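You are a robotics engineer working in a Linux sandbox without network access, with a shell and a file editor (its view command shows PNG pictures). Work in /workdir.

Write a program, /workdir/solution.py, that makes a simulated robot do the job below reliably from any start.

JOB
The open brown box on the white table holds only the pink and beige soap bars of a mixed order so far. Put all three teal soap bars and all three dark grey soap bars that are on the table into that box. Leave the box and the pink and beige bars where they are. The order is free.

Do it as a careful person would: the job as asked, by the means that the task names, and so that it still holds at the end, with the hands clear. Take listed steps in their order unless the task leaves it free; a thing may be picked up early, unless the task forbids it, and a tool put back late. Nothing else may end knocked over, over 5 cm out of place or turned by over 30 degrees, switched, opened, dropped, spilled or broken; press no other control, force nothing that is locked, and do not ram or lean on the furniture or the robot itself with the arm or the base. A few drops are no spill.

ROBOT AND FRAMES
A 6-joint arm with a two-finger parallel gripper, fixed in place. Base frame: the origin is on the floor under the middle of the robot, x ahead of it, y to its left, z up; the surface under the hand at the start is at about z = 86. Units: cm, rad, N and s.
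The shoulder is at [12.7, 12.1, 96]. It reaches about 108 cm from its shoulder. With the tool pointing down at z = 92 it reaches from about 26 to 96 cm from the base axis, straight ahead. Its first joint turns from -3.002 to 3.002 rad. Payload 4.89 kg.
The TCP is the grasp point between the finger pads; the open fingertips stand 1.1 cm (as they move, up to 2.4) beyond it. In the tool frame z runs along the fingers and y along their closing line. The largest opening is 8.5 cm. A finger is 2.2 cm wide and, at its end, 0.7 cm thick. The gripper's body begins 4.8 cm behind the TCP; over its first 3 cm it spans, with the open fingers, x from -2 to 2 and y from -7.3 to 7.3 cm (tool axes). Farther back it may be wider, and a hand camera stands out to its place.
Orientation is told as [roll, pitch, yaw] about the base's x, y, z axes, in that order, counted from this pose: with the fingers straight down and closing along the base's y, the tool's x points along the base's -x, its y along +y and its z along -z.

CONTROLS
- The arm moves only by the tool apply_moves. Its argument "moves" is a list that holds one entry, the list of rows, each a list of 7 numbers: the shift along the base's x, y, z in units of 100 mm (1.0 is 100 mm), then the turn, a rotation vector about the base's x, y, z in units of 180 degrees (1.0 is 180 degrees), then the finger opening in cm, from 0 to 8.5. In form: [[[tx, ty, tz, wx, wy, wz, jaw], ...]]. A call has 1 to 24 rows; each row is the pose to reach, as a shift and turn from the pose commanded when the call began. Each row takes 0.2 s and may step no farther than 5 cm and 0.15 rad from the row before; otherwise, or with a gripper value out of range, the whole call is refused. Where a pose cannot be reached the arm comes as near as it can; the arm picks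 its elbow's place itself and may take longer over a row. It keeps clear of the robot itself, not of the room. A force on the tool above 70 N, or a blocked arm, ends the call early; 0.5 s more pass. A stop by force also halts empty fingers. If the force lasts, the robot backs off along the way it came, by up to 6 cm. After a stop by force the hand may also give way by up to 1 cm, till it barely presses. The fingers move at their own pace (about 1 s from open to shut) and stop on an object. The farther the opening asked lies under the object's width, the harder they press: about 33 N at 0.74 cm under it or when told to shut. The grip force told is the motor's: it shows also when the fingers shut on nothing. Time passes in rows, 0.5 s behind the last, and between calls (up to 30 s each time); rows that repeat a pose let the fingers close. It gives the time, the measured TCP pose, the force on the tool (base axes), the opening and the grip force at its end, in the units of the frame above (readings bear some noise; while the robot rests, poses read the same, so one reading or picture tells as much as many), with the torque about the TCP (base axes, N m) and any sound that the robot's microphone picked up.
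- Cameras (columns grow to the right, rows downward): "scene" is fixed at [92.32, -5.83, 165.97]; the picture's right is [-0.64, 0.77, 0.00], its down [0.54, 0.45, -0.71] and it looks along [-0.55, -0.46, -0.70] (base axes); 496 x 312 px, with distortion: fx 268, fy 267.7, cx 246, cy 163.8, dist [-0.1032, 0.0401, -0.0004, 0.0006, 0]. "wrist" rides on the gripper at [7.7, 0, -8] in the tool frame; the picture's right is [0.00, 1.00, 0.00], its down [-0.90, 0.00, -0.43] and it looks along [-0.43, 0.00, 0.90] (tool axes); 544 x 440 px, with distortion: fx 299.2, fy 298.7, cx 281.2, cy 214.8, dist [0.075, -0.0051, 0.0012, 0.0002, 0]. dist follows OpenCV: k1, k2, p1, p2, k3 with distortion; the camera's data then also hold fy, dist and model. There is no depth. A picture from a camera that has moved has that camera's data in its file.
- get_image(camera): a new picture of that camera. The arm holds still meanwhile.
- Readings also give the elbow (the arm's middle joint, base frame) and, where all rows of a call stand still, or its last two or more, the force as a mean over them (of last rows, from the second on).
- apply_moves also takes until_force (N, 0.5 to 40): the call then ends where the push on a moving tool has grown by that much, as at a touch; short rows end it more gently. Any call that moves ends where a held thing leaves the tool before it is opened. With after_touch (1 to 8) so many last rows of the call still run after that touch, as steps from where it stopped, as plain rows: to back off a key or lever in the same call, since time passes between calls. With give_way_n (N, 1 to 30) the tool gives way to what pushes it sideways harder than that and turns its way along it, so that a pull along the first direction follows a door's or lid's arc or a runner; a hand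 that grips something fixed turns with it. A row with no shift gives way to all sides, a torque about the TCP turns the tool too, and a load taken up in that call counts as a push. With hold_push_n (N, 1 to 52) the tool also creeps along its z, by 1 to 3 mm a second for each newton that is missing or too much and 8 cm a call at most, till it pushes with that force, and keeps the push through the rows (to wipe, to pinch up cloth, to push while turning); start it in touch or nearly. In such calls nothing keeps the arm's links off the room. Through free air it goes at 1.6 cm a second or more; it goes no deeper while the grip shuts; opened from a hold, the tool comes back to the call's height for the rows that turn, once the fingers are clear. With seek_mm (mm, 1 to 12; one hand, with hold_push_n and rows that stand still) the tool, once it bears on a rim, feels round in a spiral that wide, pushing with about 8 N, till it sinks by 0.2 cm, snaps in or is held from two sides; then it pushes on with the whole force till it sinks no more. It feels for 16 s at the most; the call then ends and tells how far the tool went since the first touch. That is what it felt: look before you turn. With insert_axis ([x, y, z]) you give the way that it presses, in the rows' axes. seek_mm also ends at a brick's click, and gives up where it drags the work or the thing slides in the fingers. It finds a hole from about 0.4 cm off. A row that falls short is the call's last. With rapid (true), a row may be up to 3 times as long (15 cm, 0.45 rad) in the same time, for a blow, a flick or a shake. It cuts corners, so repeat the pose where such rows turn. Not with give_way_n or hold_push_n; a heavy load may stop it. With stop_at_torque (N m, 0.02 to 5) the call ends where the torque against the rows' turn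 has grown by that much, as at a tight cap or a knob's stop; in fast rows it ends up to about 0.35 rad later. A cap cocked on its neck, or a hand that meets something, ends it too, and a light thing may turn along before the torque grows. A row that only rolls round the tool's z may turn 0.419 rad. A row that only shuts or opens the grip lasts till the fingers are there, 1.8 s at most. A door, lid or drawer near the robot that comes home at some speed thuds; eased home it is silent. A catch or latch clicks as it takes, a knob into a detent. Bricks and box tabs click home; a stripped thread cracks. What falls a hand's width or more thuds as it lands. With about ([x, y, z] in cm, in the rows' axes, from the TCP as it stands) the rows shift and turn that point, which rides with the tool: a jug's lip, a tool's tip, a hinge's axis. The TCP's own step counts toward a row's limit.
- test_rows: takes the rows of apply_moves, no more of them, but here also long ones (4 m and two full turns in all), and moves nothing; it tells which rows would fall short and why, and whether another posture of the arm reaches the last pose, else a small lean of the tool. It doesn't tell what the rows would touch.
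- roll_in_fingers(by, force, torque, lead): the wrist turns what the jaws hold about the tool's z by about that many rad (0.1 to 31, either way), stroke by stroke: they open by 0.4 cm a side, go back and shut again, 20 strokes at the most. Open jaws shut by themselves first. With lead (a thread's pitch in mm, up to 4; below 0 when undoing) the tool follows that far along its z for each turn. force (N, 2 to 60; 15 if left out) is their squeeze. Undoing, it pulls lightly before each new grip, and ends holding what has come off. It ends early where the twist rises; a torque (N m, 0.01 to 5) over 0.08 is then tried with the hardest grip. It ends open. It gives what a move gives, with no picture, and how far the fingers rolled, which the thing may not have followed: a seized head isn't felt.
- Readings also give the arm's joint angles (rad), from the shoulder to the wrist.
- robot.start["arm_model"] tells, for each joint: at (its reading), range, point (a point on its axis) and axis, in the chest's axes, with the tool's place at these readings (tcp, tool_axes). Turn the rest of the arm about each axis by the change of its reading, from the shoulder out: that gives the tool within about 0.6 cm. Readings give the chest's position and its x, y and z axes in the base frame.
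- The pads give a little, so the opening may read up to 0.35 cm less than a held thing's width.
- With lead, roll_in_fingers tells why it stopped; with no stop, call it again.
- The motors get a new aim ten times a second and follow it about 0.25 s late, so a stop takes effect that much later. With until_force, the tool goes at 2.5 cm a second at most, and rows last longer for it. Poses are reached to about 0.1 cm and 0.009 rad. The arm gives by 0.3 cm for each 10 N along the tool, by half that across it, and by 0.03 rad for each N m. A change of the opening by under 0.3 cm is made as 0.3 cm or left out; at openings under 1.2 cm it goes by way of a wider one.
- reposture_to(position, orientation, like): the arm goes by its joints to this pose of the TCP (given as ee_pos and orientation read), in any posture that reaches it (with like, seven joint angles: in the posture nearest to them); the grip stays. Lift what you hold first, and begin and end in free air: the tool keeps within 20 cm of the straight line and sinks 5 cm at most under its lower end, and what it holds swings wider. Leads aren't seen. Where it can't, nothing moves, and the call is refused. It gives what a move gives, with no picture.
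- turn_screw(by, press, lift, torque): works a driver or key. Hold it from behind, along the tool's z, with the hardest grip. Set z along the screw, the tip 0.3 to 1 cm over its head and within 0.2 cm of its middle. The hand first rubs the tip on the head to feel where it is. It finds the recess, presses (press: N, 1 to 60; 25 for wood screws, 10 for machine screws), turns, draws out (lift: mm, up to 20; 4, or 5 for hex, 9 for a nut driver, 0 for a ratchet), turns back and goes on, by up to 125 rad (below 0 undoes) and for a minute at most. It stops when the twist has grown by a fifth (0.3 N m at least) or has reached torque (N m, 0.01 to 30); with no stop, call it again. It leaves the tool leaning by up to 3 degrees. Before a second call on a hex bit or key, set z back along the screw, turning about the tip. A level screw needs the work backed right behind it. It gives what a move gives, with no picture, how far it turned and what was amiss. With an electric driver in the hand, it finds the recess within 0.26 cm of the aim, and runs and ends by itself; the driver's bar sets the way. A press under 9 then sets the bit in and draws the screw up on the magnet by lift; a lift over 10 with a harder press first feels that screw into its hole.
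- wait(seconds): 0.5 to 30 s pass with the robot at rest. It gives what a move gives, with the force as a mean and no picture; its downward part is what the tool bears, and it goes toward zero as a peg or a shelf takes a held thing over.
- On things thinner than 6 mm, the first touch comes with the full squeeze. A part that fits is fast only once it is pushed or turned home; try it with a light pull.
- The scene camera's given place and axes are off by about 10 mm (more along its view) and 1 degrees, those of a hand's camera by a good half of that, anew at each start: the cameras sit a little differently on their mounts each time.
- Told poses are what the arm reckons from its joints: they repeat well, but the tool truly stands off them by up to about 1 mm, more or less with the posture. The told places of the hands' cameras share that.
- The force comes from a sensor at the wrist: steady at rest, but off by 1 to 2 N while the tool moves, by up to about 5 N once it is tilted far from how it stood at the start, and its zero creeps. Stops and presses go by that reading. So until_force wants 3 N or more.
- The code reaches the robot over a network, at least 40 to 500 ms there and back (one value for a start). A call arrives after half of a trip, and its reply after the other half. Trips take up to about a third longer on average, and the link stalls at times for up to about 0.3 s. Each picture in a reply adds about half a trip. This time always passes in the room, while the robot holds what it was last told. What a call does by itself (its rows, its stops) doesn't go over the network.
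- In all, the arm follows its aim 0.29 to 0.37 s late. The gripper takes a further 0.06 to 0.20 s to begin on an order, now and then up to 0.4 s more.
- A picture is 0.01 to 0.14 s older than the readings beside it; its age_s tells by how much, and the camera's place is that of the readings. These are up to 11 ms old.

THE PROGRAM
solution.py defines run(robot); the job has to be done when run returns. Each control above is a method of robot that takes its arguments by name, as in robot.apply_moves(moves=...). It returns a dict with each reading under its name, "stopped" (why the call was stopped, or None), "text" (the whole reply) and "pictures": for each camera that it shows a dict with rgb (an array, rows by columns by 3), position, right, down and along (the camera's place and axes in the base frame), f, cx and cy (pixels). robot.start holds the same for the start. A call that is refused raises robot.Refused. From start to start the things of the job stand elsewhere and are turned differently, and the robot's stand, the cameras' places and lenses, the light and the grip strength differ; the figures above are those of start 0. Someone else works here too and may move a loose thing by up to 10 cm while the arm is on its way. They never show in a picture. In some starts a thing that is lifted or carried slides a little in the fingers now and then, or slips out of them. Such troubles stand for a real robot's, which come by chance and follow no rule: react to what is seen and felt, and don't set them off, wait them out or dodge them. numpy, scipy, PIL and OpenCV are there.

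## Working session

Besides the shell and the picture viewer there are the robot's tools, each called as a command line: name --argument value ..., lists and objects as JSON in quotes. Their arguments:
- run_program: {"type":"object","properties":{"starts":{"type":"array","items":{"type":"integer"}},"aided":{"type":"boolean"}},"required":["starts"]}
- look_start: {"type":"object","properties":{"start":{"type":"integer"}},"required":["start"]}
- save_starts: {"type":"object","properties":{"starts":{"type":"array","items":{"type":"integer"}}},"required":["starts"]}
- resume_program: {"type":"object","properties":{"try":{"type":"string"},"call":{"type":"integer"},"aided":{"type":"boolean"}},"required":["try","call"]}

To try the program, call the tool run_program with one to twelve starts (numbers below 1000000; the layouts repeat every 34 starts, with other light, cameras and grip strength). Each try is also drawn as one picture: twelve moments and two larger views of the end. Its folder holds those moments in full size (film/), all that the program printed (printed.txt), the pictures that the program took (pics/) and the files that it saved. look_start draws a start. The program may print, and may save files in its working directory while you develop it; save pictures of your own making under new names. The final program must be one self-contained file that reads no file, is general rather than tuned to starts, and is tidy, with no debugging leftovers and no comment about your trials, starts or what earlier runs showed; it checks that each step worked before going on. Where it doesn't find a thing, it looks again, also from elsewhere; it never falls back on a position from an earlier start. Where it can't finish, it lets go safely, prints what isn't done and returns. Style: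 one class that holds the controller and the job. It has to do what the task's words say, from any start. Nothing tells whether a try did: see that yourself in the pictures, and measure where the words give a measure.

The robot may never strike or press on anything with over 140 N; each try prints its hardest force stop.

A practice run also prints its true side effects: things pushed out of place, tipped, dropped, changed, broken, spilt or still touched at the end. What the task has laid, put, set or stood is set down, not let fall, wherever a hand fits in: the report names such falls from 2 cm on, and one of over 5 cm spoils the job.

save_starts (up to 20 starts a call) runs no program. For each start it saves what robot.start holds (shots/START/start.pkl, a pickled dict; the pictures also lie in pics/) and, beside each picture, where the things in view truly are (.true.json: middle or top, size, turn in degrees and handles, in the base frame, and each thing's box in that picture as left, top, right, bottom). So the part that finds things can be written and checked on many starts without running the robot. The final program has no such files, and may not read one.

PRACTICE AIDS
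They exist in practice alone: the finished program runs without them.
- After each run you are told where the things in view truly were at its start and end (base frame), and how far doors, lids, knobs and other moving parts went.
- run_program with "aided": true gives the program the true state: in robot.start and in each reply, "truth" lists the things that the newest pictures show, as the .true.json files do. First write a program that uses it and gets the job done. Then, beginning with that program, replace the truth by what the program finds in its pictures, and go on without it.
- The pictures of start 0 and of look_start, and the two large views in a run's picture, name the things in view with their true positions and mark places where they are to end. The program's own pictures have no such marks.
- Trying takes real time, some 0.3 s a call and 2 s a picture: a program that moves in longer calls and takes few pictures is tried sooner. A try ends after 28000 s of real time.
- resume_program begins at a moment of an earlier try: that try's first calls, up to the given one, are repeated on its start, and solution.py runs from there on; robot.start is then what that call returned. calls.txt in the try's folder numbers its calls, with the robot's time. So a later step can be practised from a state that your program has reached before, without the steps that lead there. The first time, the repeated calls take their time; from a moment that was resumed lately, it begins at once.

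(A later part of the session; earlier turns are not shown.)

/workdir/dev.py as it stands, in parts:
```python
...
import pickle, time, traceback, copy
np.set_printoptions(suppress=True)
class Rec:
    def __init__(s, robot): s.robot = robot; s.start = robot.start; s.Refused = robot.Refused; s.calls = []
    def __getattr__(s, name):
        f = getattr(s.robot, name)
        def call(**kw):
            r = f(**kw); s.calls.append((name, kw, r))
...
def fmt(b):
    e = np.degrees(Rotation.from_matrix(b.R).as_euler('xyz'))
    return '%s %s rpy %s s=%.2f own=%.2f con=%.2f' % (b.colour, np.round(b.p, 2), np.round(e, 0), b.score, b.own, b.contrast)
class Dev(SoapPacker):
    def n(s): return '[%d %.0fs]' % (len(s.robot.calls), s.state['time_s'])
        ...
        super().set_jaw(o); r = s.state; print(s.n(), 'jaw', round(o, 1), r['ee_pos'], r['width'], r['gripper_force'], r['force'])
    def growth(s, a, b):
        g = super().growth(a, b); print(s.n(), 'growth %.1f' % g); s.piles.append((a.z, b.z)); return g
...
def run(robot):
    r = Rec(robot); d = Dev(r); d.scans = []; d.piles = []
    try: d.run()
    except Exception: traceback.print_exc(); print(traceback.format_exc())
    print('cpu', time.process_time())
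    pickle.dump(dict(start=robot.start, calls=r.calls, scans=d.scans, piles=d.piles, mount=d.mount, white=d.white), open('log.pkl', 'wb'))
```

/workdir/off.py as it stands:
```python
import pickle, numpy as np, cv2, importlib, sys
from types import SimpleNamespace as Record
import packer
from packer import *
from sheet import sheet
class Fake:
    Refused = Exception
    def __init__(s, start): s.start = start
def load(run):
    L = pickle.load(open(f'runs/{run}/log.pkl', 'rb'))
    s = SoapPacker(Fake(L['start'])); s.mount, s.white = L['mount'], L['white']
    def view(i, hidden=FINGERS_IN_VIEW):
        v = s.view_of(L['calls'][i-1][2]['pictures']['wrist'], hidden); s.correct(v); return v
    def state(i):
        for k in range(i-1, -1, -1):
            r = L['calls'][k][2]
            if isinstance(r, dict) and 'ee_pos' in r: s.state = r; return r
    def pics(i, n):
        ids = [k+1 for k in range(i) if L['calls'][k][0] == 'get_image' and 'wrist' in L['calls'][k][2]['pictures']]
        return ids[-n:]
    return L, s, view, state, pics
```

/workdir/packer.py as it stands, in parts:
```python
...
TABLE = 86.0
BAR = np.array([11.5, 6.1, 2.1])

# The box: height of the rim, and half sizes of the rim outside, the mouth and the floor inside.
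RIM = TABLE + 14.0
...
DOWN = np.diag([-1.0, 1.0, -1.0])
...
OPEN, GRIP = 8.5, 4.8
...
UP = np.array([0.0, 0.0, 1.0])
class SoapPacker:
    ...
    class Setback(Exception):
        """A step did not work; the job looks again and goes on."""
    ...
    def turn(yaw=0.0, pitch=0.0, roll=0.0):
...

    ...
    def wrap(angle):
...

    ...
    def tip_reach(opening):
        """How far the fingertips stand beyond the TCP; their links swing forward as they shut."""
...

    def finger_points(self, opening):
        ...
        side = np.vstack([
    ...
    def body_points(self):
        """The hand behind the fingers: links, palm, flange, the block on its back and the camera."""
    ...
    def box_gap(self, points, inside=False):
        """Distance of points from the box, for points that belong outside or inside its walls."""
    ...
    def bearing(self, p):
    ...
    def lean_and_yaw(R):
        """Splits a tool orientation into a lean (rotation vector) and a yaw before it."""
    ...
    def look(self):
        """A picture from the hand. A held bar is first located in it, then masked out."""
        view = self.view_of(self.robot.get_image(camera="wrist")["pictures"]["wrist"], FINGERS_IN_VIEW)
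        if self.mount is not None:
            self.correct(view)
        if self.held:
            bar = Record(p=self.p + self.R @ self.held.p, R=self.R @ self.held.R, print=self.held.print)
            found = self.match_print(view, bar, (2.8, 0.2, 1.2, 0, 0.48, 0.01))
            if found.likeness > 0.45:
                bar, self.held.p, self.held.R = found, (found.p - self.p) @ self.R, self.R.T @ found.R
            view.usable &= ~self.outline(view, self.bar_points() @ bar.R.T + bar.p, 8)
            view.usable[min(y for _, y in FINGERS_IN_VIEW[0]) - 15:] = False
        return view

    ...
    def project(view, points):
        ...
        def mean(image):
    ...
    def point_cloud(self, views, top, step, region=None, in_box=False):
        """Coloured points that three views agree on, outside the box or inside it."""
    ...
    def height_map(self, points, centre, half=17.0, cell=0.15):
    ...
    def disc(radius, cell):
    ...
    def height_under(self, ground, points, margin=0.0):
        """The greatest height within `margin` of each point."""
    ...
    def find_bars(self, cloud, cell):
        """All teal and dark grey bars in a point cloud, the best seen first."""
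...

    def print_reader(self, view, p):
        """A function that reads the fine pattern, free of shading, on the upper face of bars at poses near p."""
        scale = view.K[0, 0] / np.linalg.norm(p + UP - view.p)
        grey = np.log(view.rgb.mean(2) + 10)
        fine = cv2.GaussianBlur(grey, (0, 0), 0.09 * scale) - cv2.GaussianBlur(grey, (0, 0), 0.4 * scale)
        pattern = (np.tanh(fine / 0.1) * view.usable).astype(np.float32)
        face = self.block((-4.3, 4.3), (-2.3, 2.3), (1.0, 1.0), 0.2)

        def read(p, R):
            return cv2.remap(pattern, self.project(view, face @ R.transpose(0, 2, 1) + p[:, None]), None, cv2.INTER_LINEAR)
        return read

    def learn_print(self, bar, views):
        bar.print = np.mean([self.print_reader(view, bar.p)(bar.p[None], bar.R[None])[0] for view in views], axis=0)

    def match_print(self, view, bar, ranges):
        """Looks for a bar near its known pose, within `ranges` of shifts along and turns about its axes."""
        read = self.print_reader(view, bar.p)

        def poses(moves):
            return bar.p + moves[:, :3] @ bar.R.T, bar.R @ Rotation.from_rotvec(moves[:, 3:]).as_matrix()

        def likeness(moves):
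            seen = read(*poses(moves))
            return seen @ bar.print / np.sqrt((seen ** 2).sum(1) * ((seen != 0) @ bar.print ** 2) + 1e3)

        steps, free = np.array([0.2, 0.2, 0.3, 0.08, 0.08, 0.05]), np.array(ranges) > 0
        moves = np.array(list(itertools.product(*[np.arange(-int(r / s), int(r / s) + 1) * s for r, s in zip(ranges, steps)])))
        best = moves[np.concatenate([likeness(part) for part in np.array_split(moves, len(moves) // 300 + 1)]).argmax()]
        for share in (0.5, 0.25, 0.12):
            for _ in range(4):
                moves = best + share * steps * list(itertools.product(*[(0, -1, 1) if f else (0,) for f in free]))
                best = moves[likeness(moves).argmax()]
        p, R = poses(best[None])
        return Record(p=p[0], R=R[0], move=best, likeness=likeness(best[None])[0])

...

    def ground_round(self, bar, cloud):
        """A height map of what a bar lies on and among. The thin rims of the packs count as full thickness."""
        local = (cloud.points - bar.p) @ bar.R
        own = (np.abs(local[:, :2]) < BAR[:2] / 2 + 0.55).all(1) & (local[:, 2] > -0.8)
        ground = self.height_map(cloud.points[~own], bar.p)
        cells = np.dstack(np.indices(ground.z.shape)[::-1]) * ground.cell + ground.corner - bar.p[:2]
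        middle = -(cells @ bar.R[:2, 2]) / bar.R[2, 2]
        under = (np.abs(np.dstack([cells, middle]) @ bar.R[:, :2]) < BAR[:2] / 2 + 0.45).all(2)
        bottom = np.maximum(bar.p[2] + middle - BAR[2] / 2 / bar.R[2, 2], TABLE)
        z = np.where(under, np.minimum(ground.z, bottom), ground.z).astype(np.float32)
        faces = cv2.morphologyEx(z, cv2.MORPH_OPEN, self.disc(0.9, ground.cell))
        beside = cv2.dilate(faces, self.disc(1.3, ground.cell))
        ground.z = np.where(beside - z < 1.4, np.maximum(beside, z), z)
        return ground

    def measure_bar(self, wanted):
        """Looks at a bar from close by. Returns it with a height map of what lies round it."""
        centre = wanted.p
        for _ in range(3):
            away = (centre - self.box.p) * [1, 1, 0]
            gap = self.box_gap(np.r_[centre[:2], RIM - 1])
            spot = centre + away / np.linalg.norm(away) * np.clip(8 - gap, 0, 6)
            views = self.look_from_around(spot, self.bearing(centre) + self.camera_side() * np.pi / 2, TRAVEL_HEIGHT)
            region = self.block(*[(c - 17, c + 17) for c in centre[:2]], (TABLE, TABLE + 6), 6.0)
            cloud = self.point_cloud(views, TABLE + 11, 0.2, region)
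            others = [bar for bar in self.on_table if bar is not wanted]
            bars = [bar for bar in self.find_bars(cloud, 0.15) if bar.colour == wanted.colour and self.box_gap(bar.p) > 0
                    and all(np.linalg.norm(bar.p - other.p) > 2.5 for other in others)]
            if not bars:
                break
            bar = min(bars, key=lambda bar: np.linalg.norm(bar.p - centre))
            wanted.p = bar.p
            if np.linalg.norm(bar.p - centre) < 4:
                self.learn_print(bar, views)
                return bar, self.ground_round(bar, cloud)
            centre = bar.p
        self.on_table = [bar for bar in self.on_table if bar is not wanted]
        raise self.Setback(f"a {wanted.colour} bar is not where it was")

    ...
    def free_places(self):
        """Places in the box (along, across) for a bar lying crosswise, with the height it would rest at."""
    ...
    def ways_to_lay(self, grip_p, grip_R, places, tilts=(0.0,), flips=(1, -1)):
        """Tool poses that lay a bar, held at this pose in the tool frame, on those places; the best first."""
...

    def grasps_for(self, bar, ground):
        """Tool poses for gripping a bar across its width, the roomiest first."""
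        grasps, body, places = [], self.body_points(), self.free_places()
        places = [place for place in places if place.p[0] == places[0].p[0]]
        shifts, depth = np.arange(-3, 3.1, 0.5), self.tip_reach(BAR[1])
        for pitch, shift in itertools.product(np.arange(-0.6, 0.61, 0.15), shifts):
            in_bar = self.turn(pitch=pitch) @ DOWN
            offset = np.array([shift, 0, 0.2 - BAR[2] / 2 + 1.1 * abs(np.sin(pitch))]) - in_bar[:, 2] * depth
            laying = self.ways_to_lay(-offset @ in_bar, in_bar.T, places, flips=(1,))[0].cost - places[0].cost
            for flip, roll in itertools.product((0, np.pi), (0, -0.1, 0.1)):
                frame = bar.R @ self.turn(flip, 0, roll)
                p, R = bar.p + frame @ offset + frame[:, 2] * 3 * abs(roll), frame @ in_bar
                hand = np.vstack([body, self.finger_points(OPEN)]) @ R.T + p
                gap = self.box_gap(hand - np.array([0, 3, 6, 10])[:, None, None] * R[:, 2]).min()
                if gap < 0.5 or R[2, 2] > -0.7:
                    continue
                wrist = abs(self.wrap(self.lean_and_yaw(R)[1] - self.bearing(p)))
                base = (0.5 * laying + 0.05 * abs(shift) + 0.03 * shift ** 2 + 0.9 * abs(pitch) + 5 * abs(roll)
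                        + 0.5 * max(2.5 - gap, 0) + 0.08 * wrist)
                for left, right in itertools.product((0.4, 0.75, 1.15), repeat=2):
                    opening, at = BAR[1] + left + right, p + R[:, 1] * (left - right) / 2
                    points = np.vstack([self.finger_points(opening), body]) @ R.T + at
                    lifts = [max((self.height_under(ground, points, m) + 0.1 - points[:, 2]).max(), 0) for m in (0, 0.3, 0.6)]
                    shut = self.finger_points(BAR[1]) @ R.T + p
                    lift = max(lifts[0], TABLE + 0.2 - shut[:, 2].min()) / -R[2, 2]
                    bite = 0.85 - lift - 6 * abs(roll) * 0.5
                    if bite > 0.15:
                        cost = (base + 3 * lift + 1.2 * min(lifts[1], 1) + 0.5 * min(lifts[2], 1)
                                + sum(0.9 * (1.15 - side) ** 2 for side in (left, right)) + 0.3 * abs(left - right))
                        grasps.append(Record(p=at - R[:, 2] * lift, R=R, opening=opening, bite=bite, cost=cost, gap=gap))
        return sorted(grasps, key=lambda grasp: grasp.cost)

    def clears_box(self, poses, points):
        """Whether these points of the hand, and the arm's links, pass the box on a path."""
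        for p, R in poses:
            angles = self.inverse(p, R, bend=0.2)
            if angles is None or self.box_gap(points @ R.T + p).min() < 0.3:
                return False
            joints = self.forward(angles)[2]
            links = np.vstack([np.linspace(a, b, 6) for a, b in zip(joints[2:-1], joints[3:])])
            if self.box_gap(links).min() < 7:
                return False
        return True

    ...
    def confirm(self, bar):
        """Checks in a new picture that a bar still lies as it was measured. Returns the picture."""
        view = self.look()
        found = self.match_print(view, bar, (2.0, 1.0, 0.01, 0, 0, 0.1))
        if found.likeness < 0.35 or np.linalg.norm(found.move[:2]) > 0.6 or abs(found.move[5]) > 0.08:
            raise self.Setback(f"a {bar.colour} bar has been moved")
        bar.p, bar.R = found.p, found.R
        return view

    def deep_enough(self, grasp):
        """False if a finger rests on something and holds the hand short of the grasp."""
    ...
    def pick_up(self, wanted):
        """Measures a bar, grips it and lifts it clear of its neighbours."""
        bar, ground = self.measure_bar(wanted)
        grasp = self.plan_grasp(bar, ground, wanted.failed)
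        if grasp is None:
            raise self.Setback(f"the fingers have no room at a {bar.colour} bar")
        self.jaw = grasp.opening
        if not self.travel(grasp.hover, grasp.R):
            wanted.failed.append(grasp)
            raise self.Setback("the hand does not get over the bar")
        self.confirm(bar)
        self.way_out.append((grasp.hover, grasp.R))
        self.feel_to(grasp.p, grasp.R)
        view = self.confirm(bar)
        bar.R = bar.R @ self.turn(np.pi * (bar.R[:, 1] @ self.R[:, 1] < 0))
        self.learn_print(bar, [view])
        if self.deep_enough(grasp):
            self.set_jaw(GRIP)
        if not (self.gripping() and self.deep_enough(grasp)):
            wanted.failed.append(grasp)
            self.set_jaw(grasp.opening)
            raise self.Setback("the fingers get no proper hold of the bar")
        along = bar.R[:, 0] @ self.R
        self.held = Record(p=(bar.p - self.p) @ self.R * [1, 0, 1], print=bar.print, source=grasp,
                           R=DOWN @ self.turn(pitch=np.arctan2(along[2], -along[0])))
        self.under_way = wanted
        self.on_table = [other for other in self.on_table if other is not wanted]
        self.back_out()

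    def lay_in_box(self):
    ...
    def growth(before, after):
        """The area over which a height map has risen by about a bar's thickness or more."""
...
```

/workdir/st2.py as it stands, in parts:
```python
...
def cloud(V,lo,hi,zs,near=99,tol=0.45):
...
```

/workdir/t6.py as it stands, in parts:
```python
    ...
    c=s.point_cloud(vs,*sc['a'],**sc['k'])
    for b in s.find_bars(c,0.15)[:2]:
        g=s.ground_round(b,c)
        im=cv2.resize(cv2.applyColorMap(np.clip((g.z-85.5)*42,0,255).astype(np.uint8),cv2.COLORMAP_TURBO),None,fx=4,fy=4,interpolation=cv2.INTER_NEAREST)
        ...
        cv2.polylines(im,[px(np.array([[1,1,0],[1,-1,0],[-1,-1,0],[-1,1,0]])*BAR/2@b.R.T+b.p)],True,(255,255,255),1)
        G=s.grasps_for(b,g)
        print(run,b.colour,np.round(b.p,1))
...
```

View /workdir/tmp/a.png

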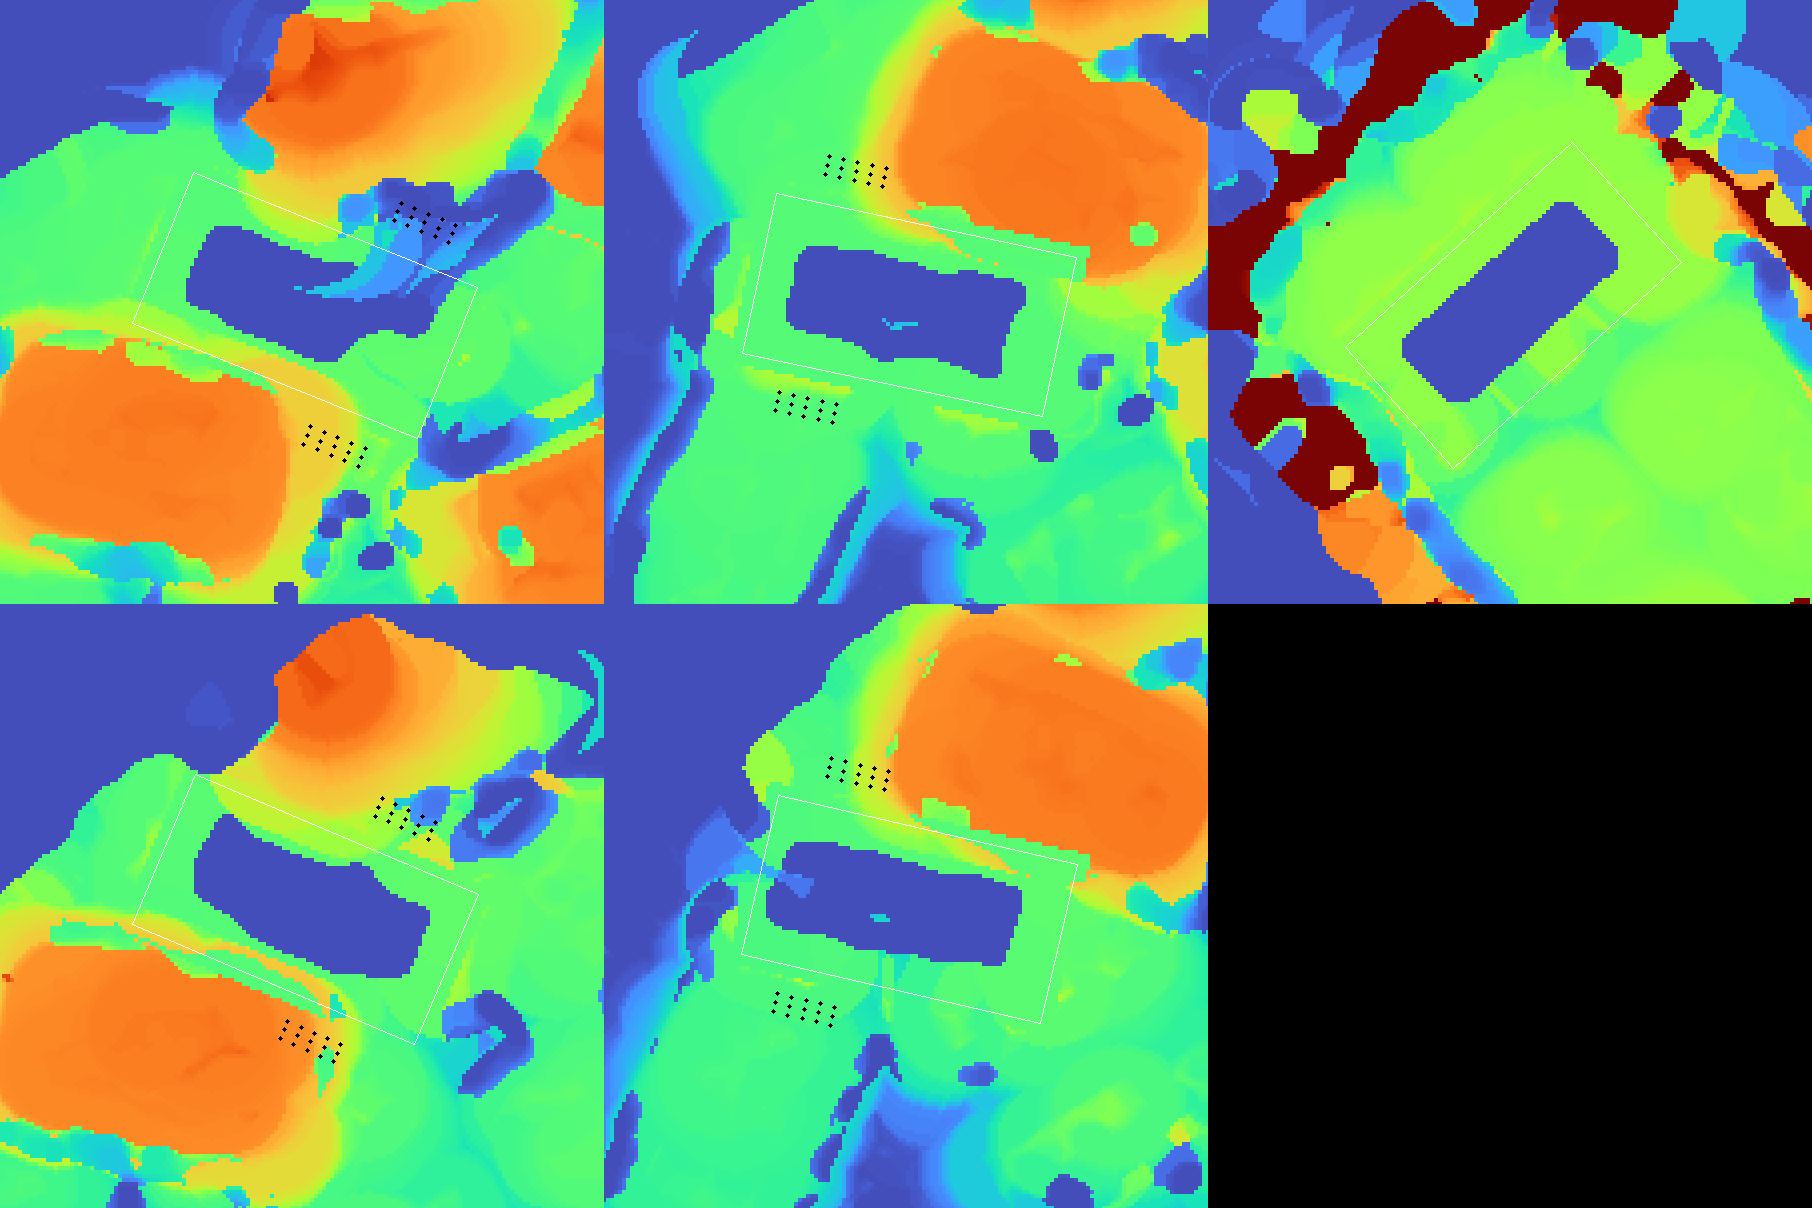

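```bash
cd /workdir && python3 - <<'EOF'
s=open('packer.py').read()
def rep(old,new,cnt=1):
    global s
    assert s.count(old)>=1, old
    s=s.replace(old,new)
def between(a,b,new):
    global s
    i=s.index(a); j=s.index(b,i) if b else len(s)
    s=s[:i]+new+s[j:]
between("    def ground_round(self, bar, cloud):","    def measure_bar(self, wanted):",'''    def ground_round(self, bar, bars, cloud):
        """A height map of what a bar lies on and among. Well-seen neighbours enter it as full cuboids."""
        def through(solid, margin):
            """Where the upright line over each cell enters and leaves a bar; a line that misses leaves first."""
            up = np.where(np.abs(solid.R[2]) < 1e-6, 1e-6, solid.R[2])
            half, start = BAR / 2 + [margin, margin, 0], (cells - solid.p) @ solid.R
            ends = np.array([(half - start) / up, (-half - start) / up])
            return ends.min(0).max(-1), ends.max(0).min(-1)

        neighbours, points = [other for other in bars if other is not bar and other.score > 0.7], cloud.points
        for solid in [bar] + neighbours:
            local = (points - solid.p) @ solid.R
            points = points[(np.abs(local[:, :2]) > BAR[:2] / 2 + 0.55).any(1) | (local[:, 2] < -0.8) | (local[:, 2] > 1.8)]
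        ground = self.height_map(points, bar.p)
        cells = np.dstack([*np.indices(ground.z.shape)[::-1], 0 * ground.z]) * ground.cell + np.r_[ground.corner, 0]
        bottom, top = through(bar, 0.5)
        z = np.where(top > bottom, np.minimum(ground.z, np.maximum(bottom, TABLE)), ground.z).astype(np.float32)
        ground.z = cv2.morphologyEx(z, cv2.MORPH_OPEN, self.disc(0.5, ground.cell))
        for other in neighbours:
            bottom, top = through(other, 0.0)
            ground.z = np.where(top > bottom, np.maximum(ground.z, top), ground.z).astype(np.float32)
        return ground

''')
rep('''            bars = [bar for bar in self.find_bars(cloud, 0.15) if bar.colour == wanted.colour and self.box_gap(bar.p) > 0
''','''            seen = self.find_bars(cloud, 0.15)
            bars = [bar for bar in seen if bar.colour == wanted.colour and self.box_gap(bar.p) > 0
''')
rep("self.ground_round(bar, cloud)","self.ground_round(bar, seen, cloud)")
between("    def grasps_for(self, bar, ground):","    def clears_box(self, poses, points):",'''    def grasps_for(self, bar, ground):
        """Tool poses for gripping a bar across its width, the roomiest first."""
        grasps, body, places = [], self.body_points(), self.free_places()
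        places = [place for place in places if place.p[0] == places[0].p[0]]
        hand, shut = np.vstack([body, self.finger_points(OPEN)]), self.finger_points(BAR[1])
        sides = [(left, right, np.vstack([self.finger_points(BAR[1] + left + right), body]) + [0, (left - right) / 2, 0])
                 for left, right in itertools.product((0.4, 0.6, 0.85, 1.15), repeat=2)]
        for pitch, shift in itertools.product(np.arange(-0.6, 0.61, 0.15), np.arange(-3.5, 3.6, 0.5)):
            in_bar = self.turn(pitch=pitch) @ DOWN
            offset = np.array([shift, 0, 0.2 - BAR[2] / 2 + 1.1 * abs(np.sin(pitch))]) - in_bar[:, 2] * self.tip_reach(BAR[1])
            laying = self.ways_to_lay(-offset @ in_bar, in_bar.T, places, flips=(1,))[0].cost - places[0].cost
            for flip, roll in itertools.product((0, np.pi), (0, -0.1, 0.1)):
                frame = bar.R @ self.turn(flip, 0, roll)
                p, R = bar.p + frame @ offset + frame[:, 2] * 3 * abs(roll), frame @ in_bar
                gap = self.box_gap(hand @ R.T + p - np.array([0, 3, 6, 10])[:, None, None] * R[:, 2]).min()
                if gap < 0.5 or R[2, 2] > -0.7:
                    continue
                wrist = abs(self.wrap(self.lean_and_yaw(R)[1] - self.bearing(p)))
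                base = (0.5 * laying + 0.05 * abs(shift) + 0.03 * shift ** 2 + 0.9 * abs(pitch) + 12 * abs(roll)
                        + 0.5 * max(2.5 - gap, 0) + 0.08 * wrist)
                closed = shut @ R.T + p
                closing = max((self.height_under(ground, closed) - 0.15 - closed[:, 2]).max(), TABLE + 0.2 - closed[:, 2].min())
                for left, right, points in sides:
                    points = points @ R.T + p
                    lifts = [max((self.height_under(ground, points, margin) + 0.3 - points[:, 2]).max(), 0)
                             for margin in (0, 0.15, 0.3, 0.6)]
                    lift = max(lifts[0], closing) / -R[2, 2]
                    bite = 0.85 - lift - 3 * abs(roll)
                    if bite > 0.15:
                        cost = (base + 3 * lift + np.minimum(lifts[1:], 1) @ [0.9, 0.7, 0.4]
                                + sum(0.9 * (1.15 - side) ** 2 for side in (left, right)) + 0.3 * abs(left - right))
                        grasps.append(Record(p=p + R[:, 1] * (left - right) / 2 - R[:, 2] * lift, R=R,
                                             opening=BAR[1] + left + right, bite=bite, cost=cost, gap=gap))
        return sorted(grasps, key=lambda grasp: grasp.cost)

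''')
open('packer.py','w').write(s)
t=open('t6.py').read()
t=t.replace("    for b in s.find_bars(c,0.15)[:2]:\n        g=s.ground_round(b,c)","    B=s.find_bars(c,0.15)\n    for b in B[:3]:\n        g=s.ground_round(b,B,c)").replace("        G=s.grasps_for(b,g)","        import time; t0=time.time(); G=s.grasps_for(b,g); print('%.1fs'%(time.time()-t0))")
open('t6.py','w').write(t)
EOF
python3 t6.py 008_start8:51 007_start4:92
```

```text
1.5s
008_start8 teal [ 65.6 -41.7  89.1]
     [ 3.5  -0.15  1.29] [ 0.01 -0.01  0.38] open 8.10 bite 0.61 cost 2.31
     [ 3.5  -0.    1.29] [ 0.01 -0.01  0.38] open 7.80 bite 0.61 cost 2.49
     [ 3.5  -0.28  1.33] [ 0.11 -0.01  0.38] open 8.10 bite 0.55 cost 2.65
1.5s
008_start8 teal [ 59.9 -36.3  89.1]
     [-3.5  -0.    1.05] [ 0.    0.   -2.93] open 8.40 bite 0.85 cost 1.06
     [-3.5  -0.    1.05] [ 0.    0.   -2.93] open 7.80 bite 0.85 cost 1.23
     [-3.5   0.15  1.05] [ 0.    0.   -2.93] open 8.10 bite 0.85 cost 1.23
1.5s
008_start8 dark grey [ 69.7 -49.4  88.5]
     [-0.28  0.15  1.49] [-0.26  0.26 -0.36] open 8.40 bite 0.55 cost 1.40
     [-0.78  0.1   1.2 ] [-0.36  0.26 -0.38] open 7.10 bite 0.85 cost 1.44
     [-0.78  0.15  1.49] [-0.26  0.26 -0.36] open 8.40 bite 0.55 cost 1.45
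1.5s
007_start4 teal [ 58.3 -48.8  89.1]
     [ 3.5  -0.27  1.54] [-0.01 -0.01  0.4 ] open 7.85 bite 0.36 cost 4.87
     [ 3.5  -0.13  1.56] [-0.01 -0.01  0.4 ] open 7.55 bite 0.34 cost 4.92
     [ 3.5  -0.38  1.54] [-0.01 -0.01  0.4 ] open 7.65 bite 0.36 cost 5.16
1.4s
007_start4 teal [ 52.7 -43.3  89.1]
     [-3.5  -0.    1.05] [ 0.    0.01 -2.91] open 8.40 bite 0.85 cost 1.45
     [-3.5  -0.    1.05] [ 0.    0.01 -2.91] open 7.80 bite 0.85 cost 1.61
     [-3.5   0.15  1.05] [ 0.    0.01 -2.91] open 8.10 bite 0.85 cost 1.62
1.2s
007_start4 dark grey [ 60.6 -54.9  88.3]
```

View /workdir/tmp/a.png

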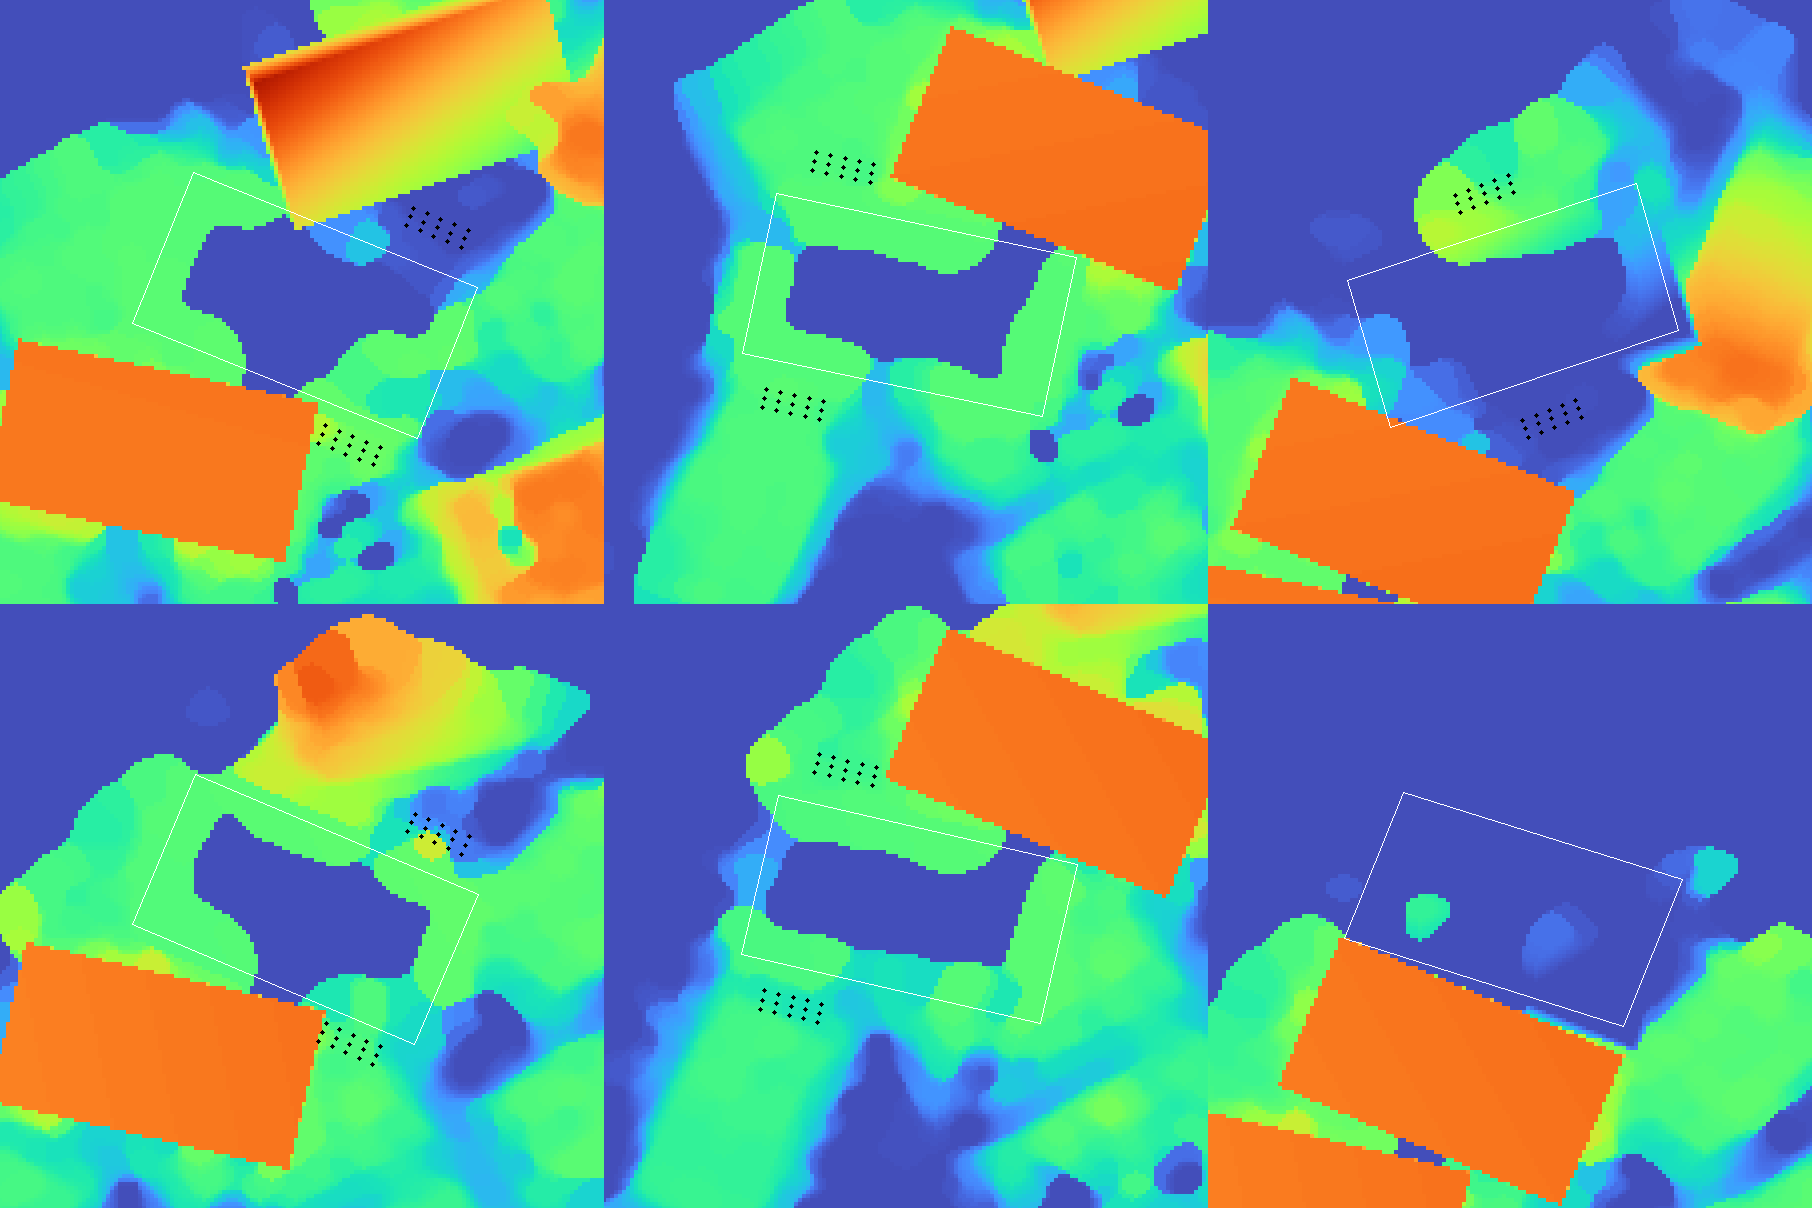

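```bash
cd /workdir && python3 - <<'EOF'
s=open('packer.py').read()
def rep(old,new,cnt=1):
    global s
    assert s.count(old)>=1, old
    s=s.replace(old,new)
def between(a,b,new):
    global s
    i=s.index(a); j=s.index(b,i) if b else len(s)
    s=s[:i]+new+s[j:]
between("    def print_reader(self, view, p):","    def match_print(self, view, bar, ranges):",'''    def print_reader(self, view, p):
        """A function that reads the fine pattern, free of shading, on the upper face of bars at poses near p."""
        scale = view.K[0, 0] / np.linalg.norm(p + UP - view.p)
        grey = np.log(view.rgb.mean(2) + 10)
        fine = cv2.GaussianBlur(grey, (0, 0), 0.09 * scale) - cv2.GaussianBlur(grey, (0, 0), 0.4 * scale)
        pattern = (np.tanh(fine / 0.1) * view.usable).astype(np.float32)

        def read(p, R):
            return cv2.remap(pattern, self.project(view, FACE.reshape(-1, 3) @ R.transpose(0, 2, 1) + p[:, None]),
                             None, cv2.INTER_LINEAR)
        return read

    def learn_print(self, bar, views, turns=(0.0,)):
        """Notes a bar's print. Of `turns` about its normal it takes the one that squares the print's lines up."""
        frames = np.array([bar.R @ self.turn(turn) for turn in turns])
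        prints = np.mean([self.print_reader(view, bar.p)(bar.p[None], frames) for view in views], axis=0)
        grids = prints.reshape(-1, *FACE.shape[:2])
        best = np.argmax(grids.mean(1).var(1) + grids.mean(2).var(1))
        bar.R, bar.print = frames[best], prints[best]

''')
rep("BAR = np.array([11.5, 6.1, 2.1])\n","BAR = np.array([11.5, 6.1, 2.1])\nFACE = np.dstack(np.meshgrid(np.linspace(-4.3, 4.3, 44), np.linspace(-2.3, 2.3, 24), 1.0))\n")
rep('''                self.learn_print(bar, views)
''','''                self.learn_print(bar, views, np.radians(np.arange(-12, 12.1, 0.5)))
''')
between("        view = self.confirm(bar)\n","        if self.deep_enough(grasp):","        self.confirm(bar)\n")
between("        along = bar.R[:, 0] @ self.R","        self.under_way = wanted",'''        along = bar.R[:, 0] @ self.R
        held = Record(p=(bar.p - self.p) @ self.R * [1, 0, 1], R=DOWN @ self.turn(pitch=np.arctan(-along[2] / along[0])),
                      source=grasp)
        gripped = Record(p=self.p + self.R @ held.p, R=self.R @ held.R)
        self.learn_print(gripped, [self.look()])
        self.held, held.print = held, gripped.print
''')
rep('''still lies as it was measured. Returns the picture."""
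        view = self.look()
        found = self.match_print(view, bar,''','''still lies as it was measured."""
        found = self.match_print(self.look(), bar,''')
rep('''        bar.p, bar.R = found.p, found.R
        return view
''','''        bar.p, bar.R = found.p, found.R
''')
rep("(2.8, 0.2, 1.2, 0, 0.48, 0.01)","(2.8, 0.01, 1.2, 0, 0.48, 0.01)")
rep('''        self.jaw = grasp.opening
        if not self.travel''','''        if grasp.cost > 1.9 and wanted.tries == 1 and any(other.tries == 0 for other in self.on_table):
            raise self.Setback(f"a {bar.colour} bar is hemmed in, others go first")
        self.jaw = grasp.opening
        if not self.travel''')
open('packer.py','w').write(s)
d=open('dev.py').read()
d=d.replace("    def growth(s, a, b):","    def measure_bar(s, w):\n        r = super().measure_bar(w); print(s.n(), 'MEASURED', fmt(r[0])); return r\n    def growth(s, a, b):")
open('dev.py','w').write(d)
EOF
cat > t7.py <<'EOF'
from off import *
for run in sys.argv[1:]:
    L,s,view,state,pics=load(run)
    for sc in L['scans']:
        if sc['n']!=4 or sc['k']: continue
        s.box=sc['box']; vs=[view(i) for i in sc.get('ids') or pics(sc['call'],sc['n'])]
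        c=s.point_cloud(vs,*sc['a'],**sc['k'])
        for b in s.find_bars(c,0.15):
            y0=np.degrees(np.arctan2(b.R[1,0],b.R[0,0]))%180
            s.learn_print(b,vs,np.radians(np.arange(-12,12.1,0.5)))
            print(run,sc['call'],b.colour,np.round(b.p,1),'s %.2f con %.2f yaw %.1f -> %.1f'%(b.score,b.contrast,y0,np.degrees(np.arctan2(b.R[1,0],b.R[0,0]))%180))
EOF
python3 t7.py 007_start4 008_start21
```

```text
007_start4 59 teal [ 69.3 -40.9  89.1] s 0.87 con 2.29 yaw 160.0 -> 160.0
007_start4 92 teal [ 58.3 -48.8  89.1] s 0.99 con 1.57 yaw 23.0 -> 23.0
007_start4 92 teal [ 52.7 -43.3  89.1] s 0.99 con 1.77 yaw 13.0 -> 13.0
007_start4 92 dark grey [ 60.6 -54.9  88.3] s 0.54 con 1.93 yaw 17.4 -> 5.4
007_start4 139 teal [ 58.3 -48.8  89. ] s 1.04 con 1.75 yaw 23.0 -> 22.0
007_start4 139 dark grey [ 62.4 -56.6  88.4] s 0.79 con 2.47 yaw 161.4 -> 167.1
007_start4 153 teal [ 58.3 -48.8  89. ] s 0.96 con 1.69 yaw 21.0 -> 22.0
007_start4 153 dark grey [ 62.3 -56.7  88.5] s 0.88 con 2.52 yaw 164.8 -> 167.6
007_start4 185 dark grey [ 35.2 -69.8  87. ] s 0.87 con 3.25 yaw 120.0 -> 120.0
007_start4 216 dark grey [ 23.6 -31.5  86.9] s 0.84 con 3.19 yaw 2.9 -> 1.9
007_start4 247 teal [ 58.2 -48.6  89. ] s 1.03 con 1.77 yaw 20.0 -> 20.5
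008_start21 50 teal [ 69.3 -41.2  89.2] s 0.87 con 2.55 yaw 160.0 -> 159.5
008_start21 82 teal [ 58.1 -49.   89.2] s 1.00 con 1.73 yaw 22.0 -> 23.0
008_start21 82 teal [ 52.6 -43.5  89.2] s 0.96 con 2.03 yaw 12.0 -> 12.5
008_start21 82 dark grey [ 61.9 -56.5  88.5] s 0.70 con 2.24 yaw 173.0 -> 167.8
008_start21 122 teal [ 58.2 -49.1  89.2] s 1.00 con 2.14 yaw 23.0 -> 22.0
008_start21 122 dark grey [ 62.  -56.9  88.7] s 0.87 con 2.46 yaw 165.4 -> 167.3
008_start21 154 dark grey [ 62.1 -56.7  88.5] s 0.81 con 2.38 yaw 168.7 -> 168.2
008_start21 187 dark grey [ 27.5 -32.9  87.1] s 0.81 con 3.25 yaw 45.0 -> 44.0
008_start21 219 dark grey [ 37.3 -68.7  87.1] s 0.76 con 3.06 yaw 55.1 -> 54.6
```

```bash
cd /workdir && python3 - <<'EOF'
d=open('dev.py').read()
d=d.replace("np.set_printoptions(suppress=True)","""np.set_printoptions(suppress=True)
import builtins, io
_buf = io.StringIO()
def print(*a):
    builtins.print(*a, file=_buf)
    if isinstance(a[0], str) and a[0][:1].isalpha(): builtins.print(*a)""")
d=d.replace("    print('cpu', time.process_time())","    print('cpu', round(time.process_time())); open('dev.txt', 'w').write(_buf.getvalue())")
d=d.replace("traceback.print_exc(); ","")
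open('dev.py','w').write(d)
EOF
cat packer.py dev.py > solution.py; python3 -c "import solution"
```

```text
(no output)
```

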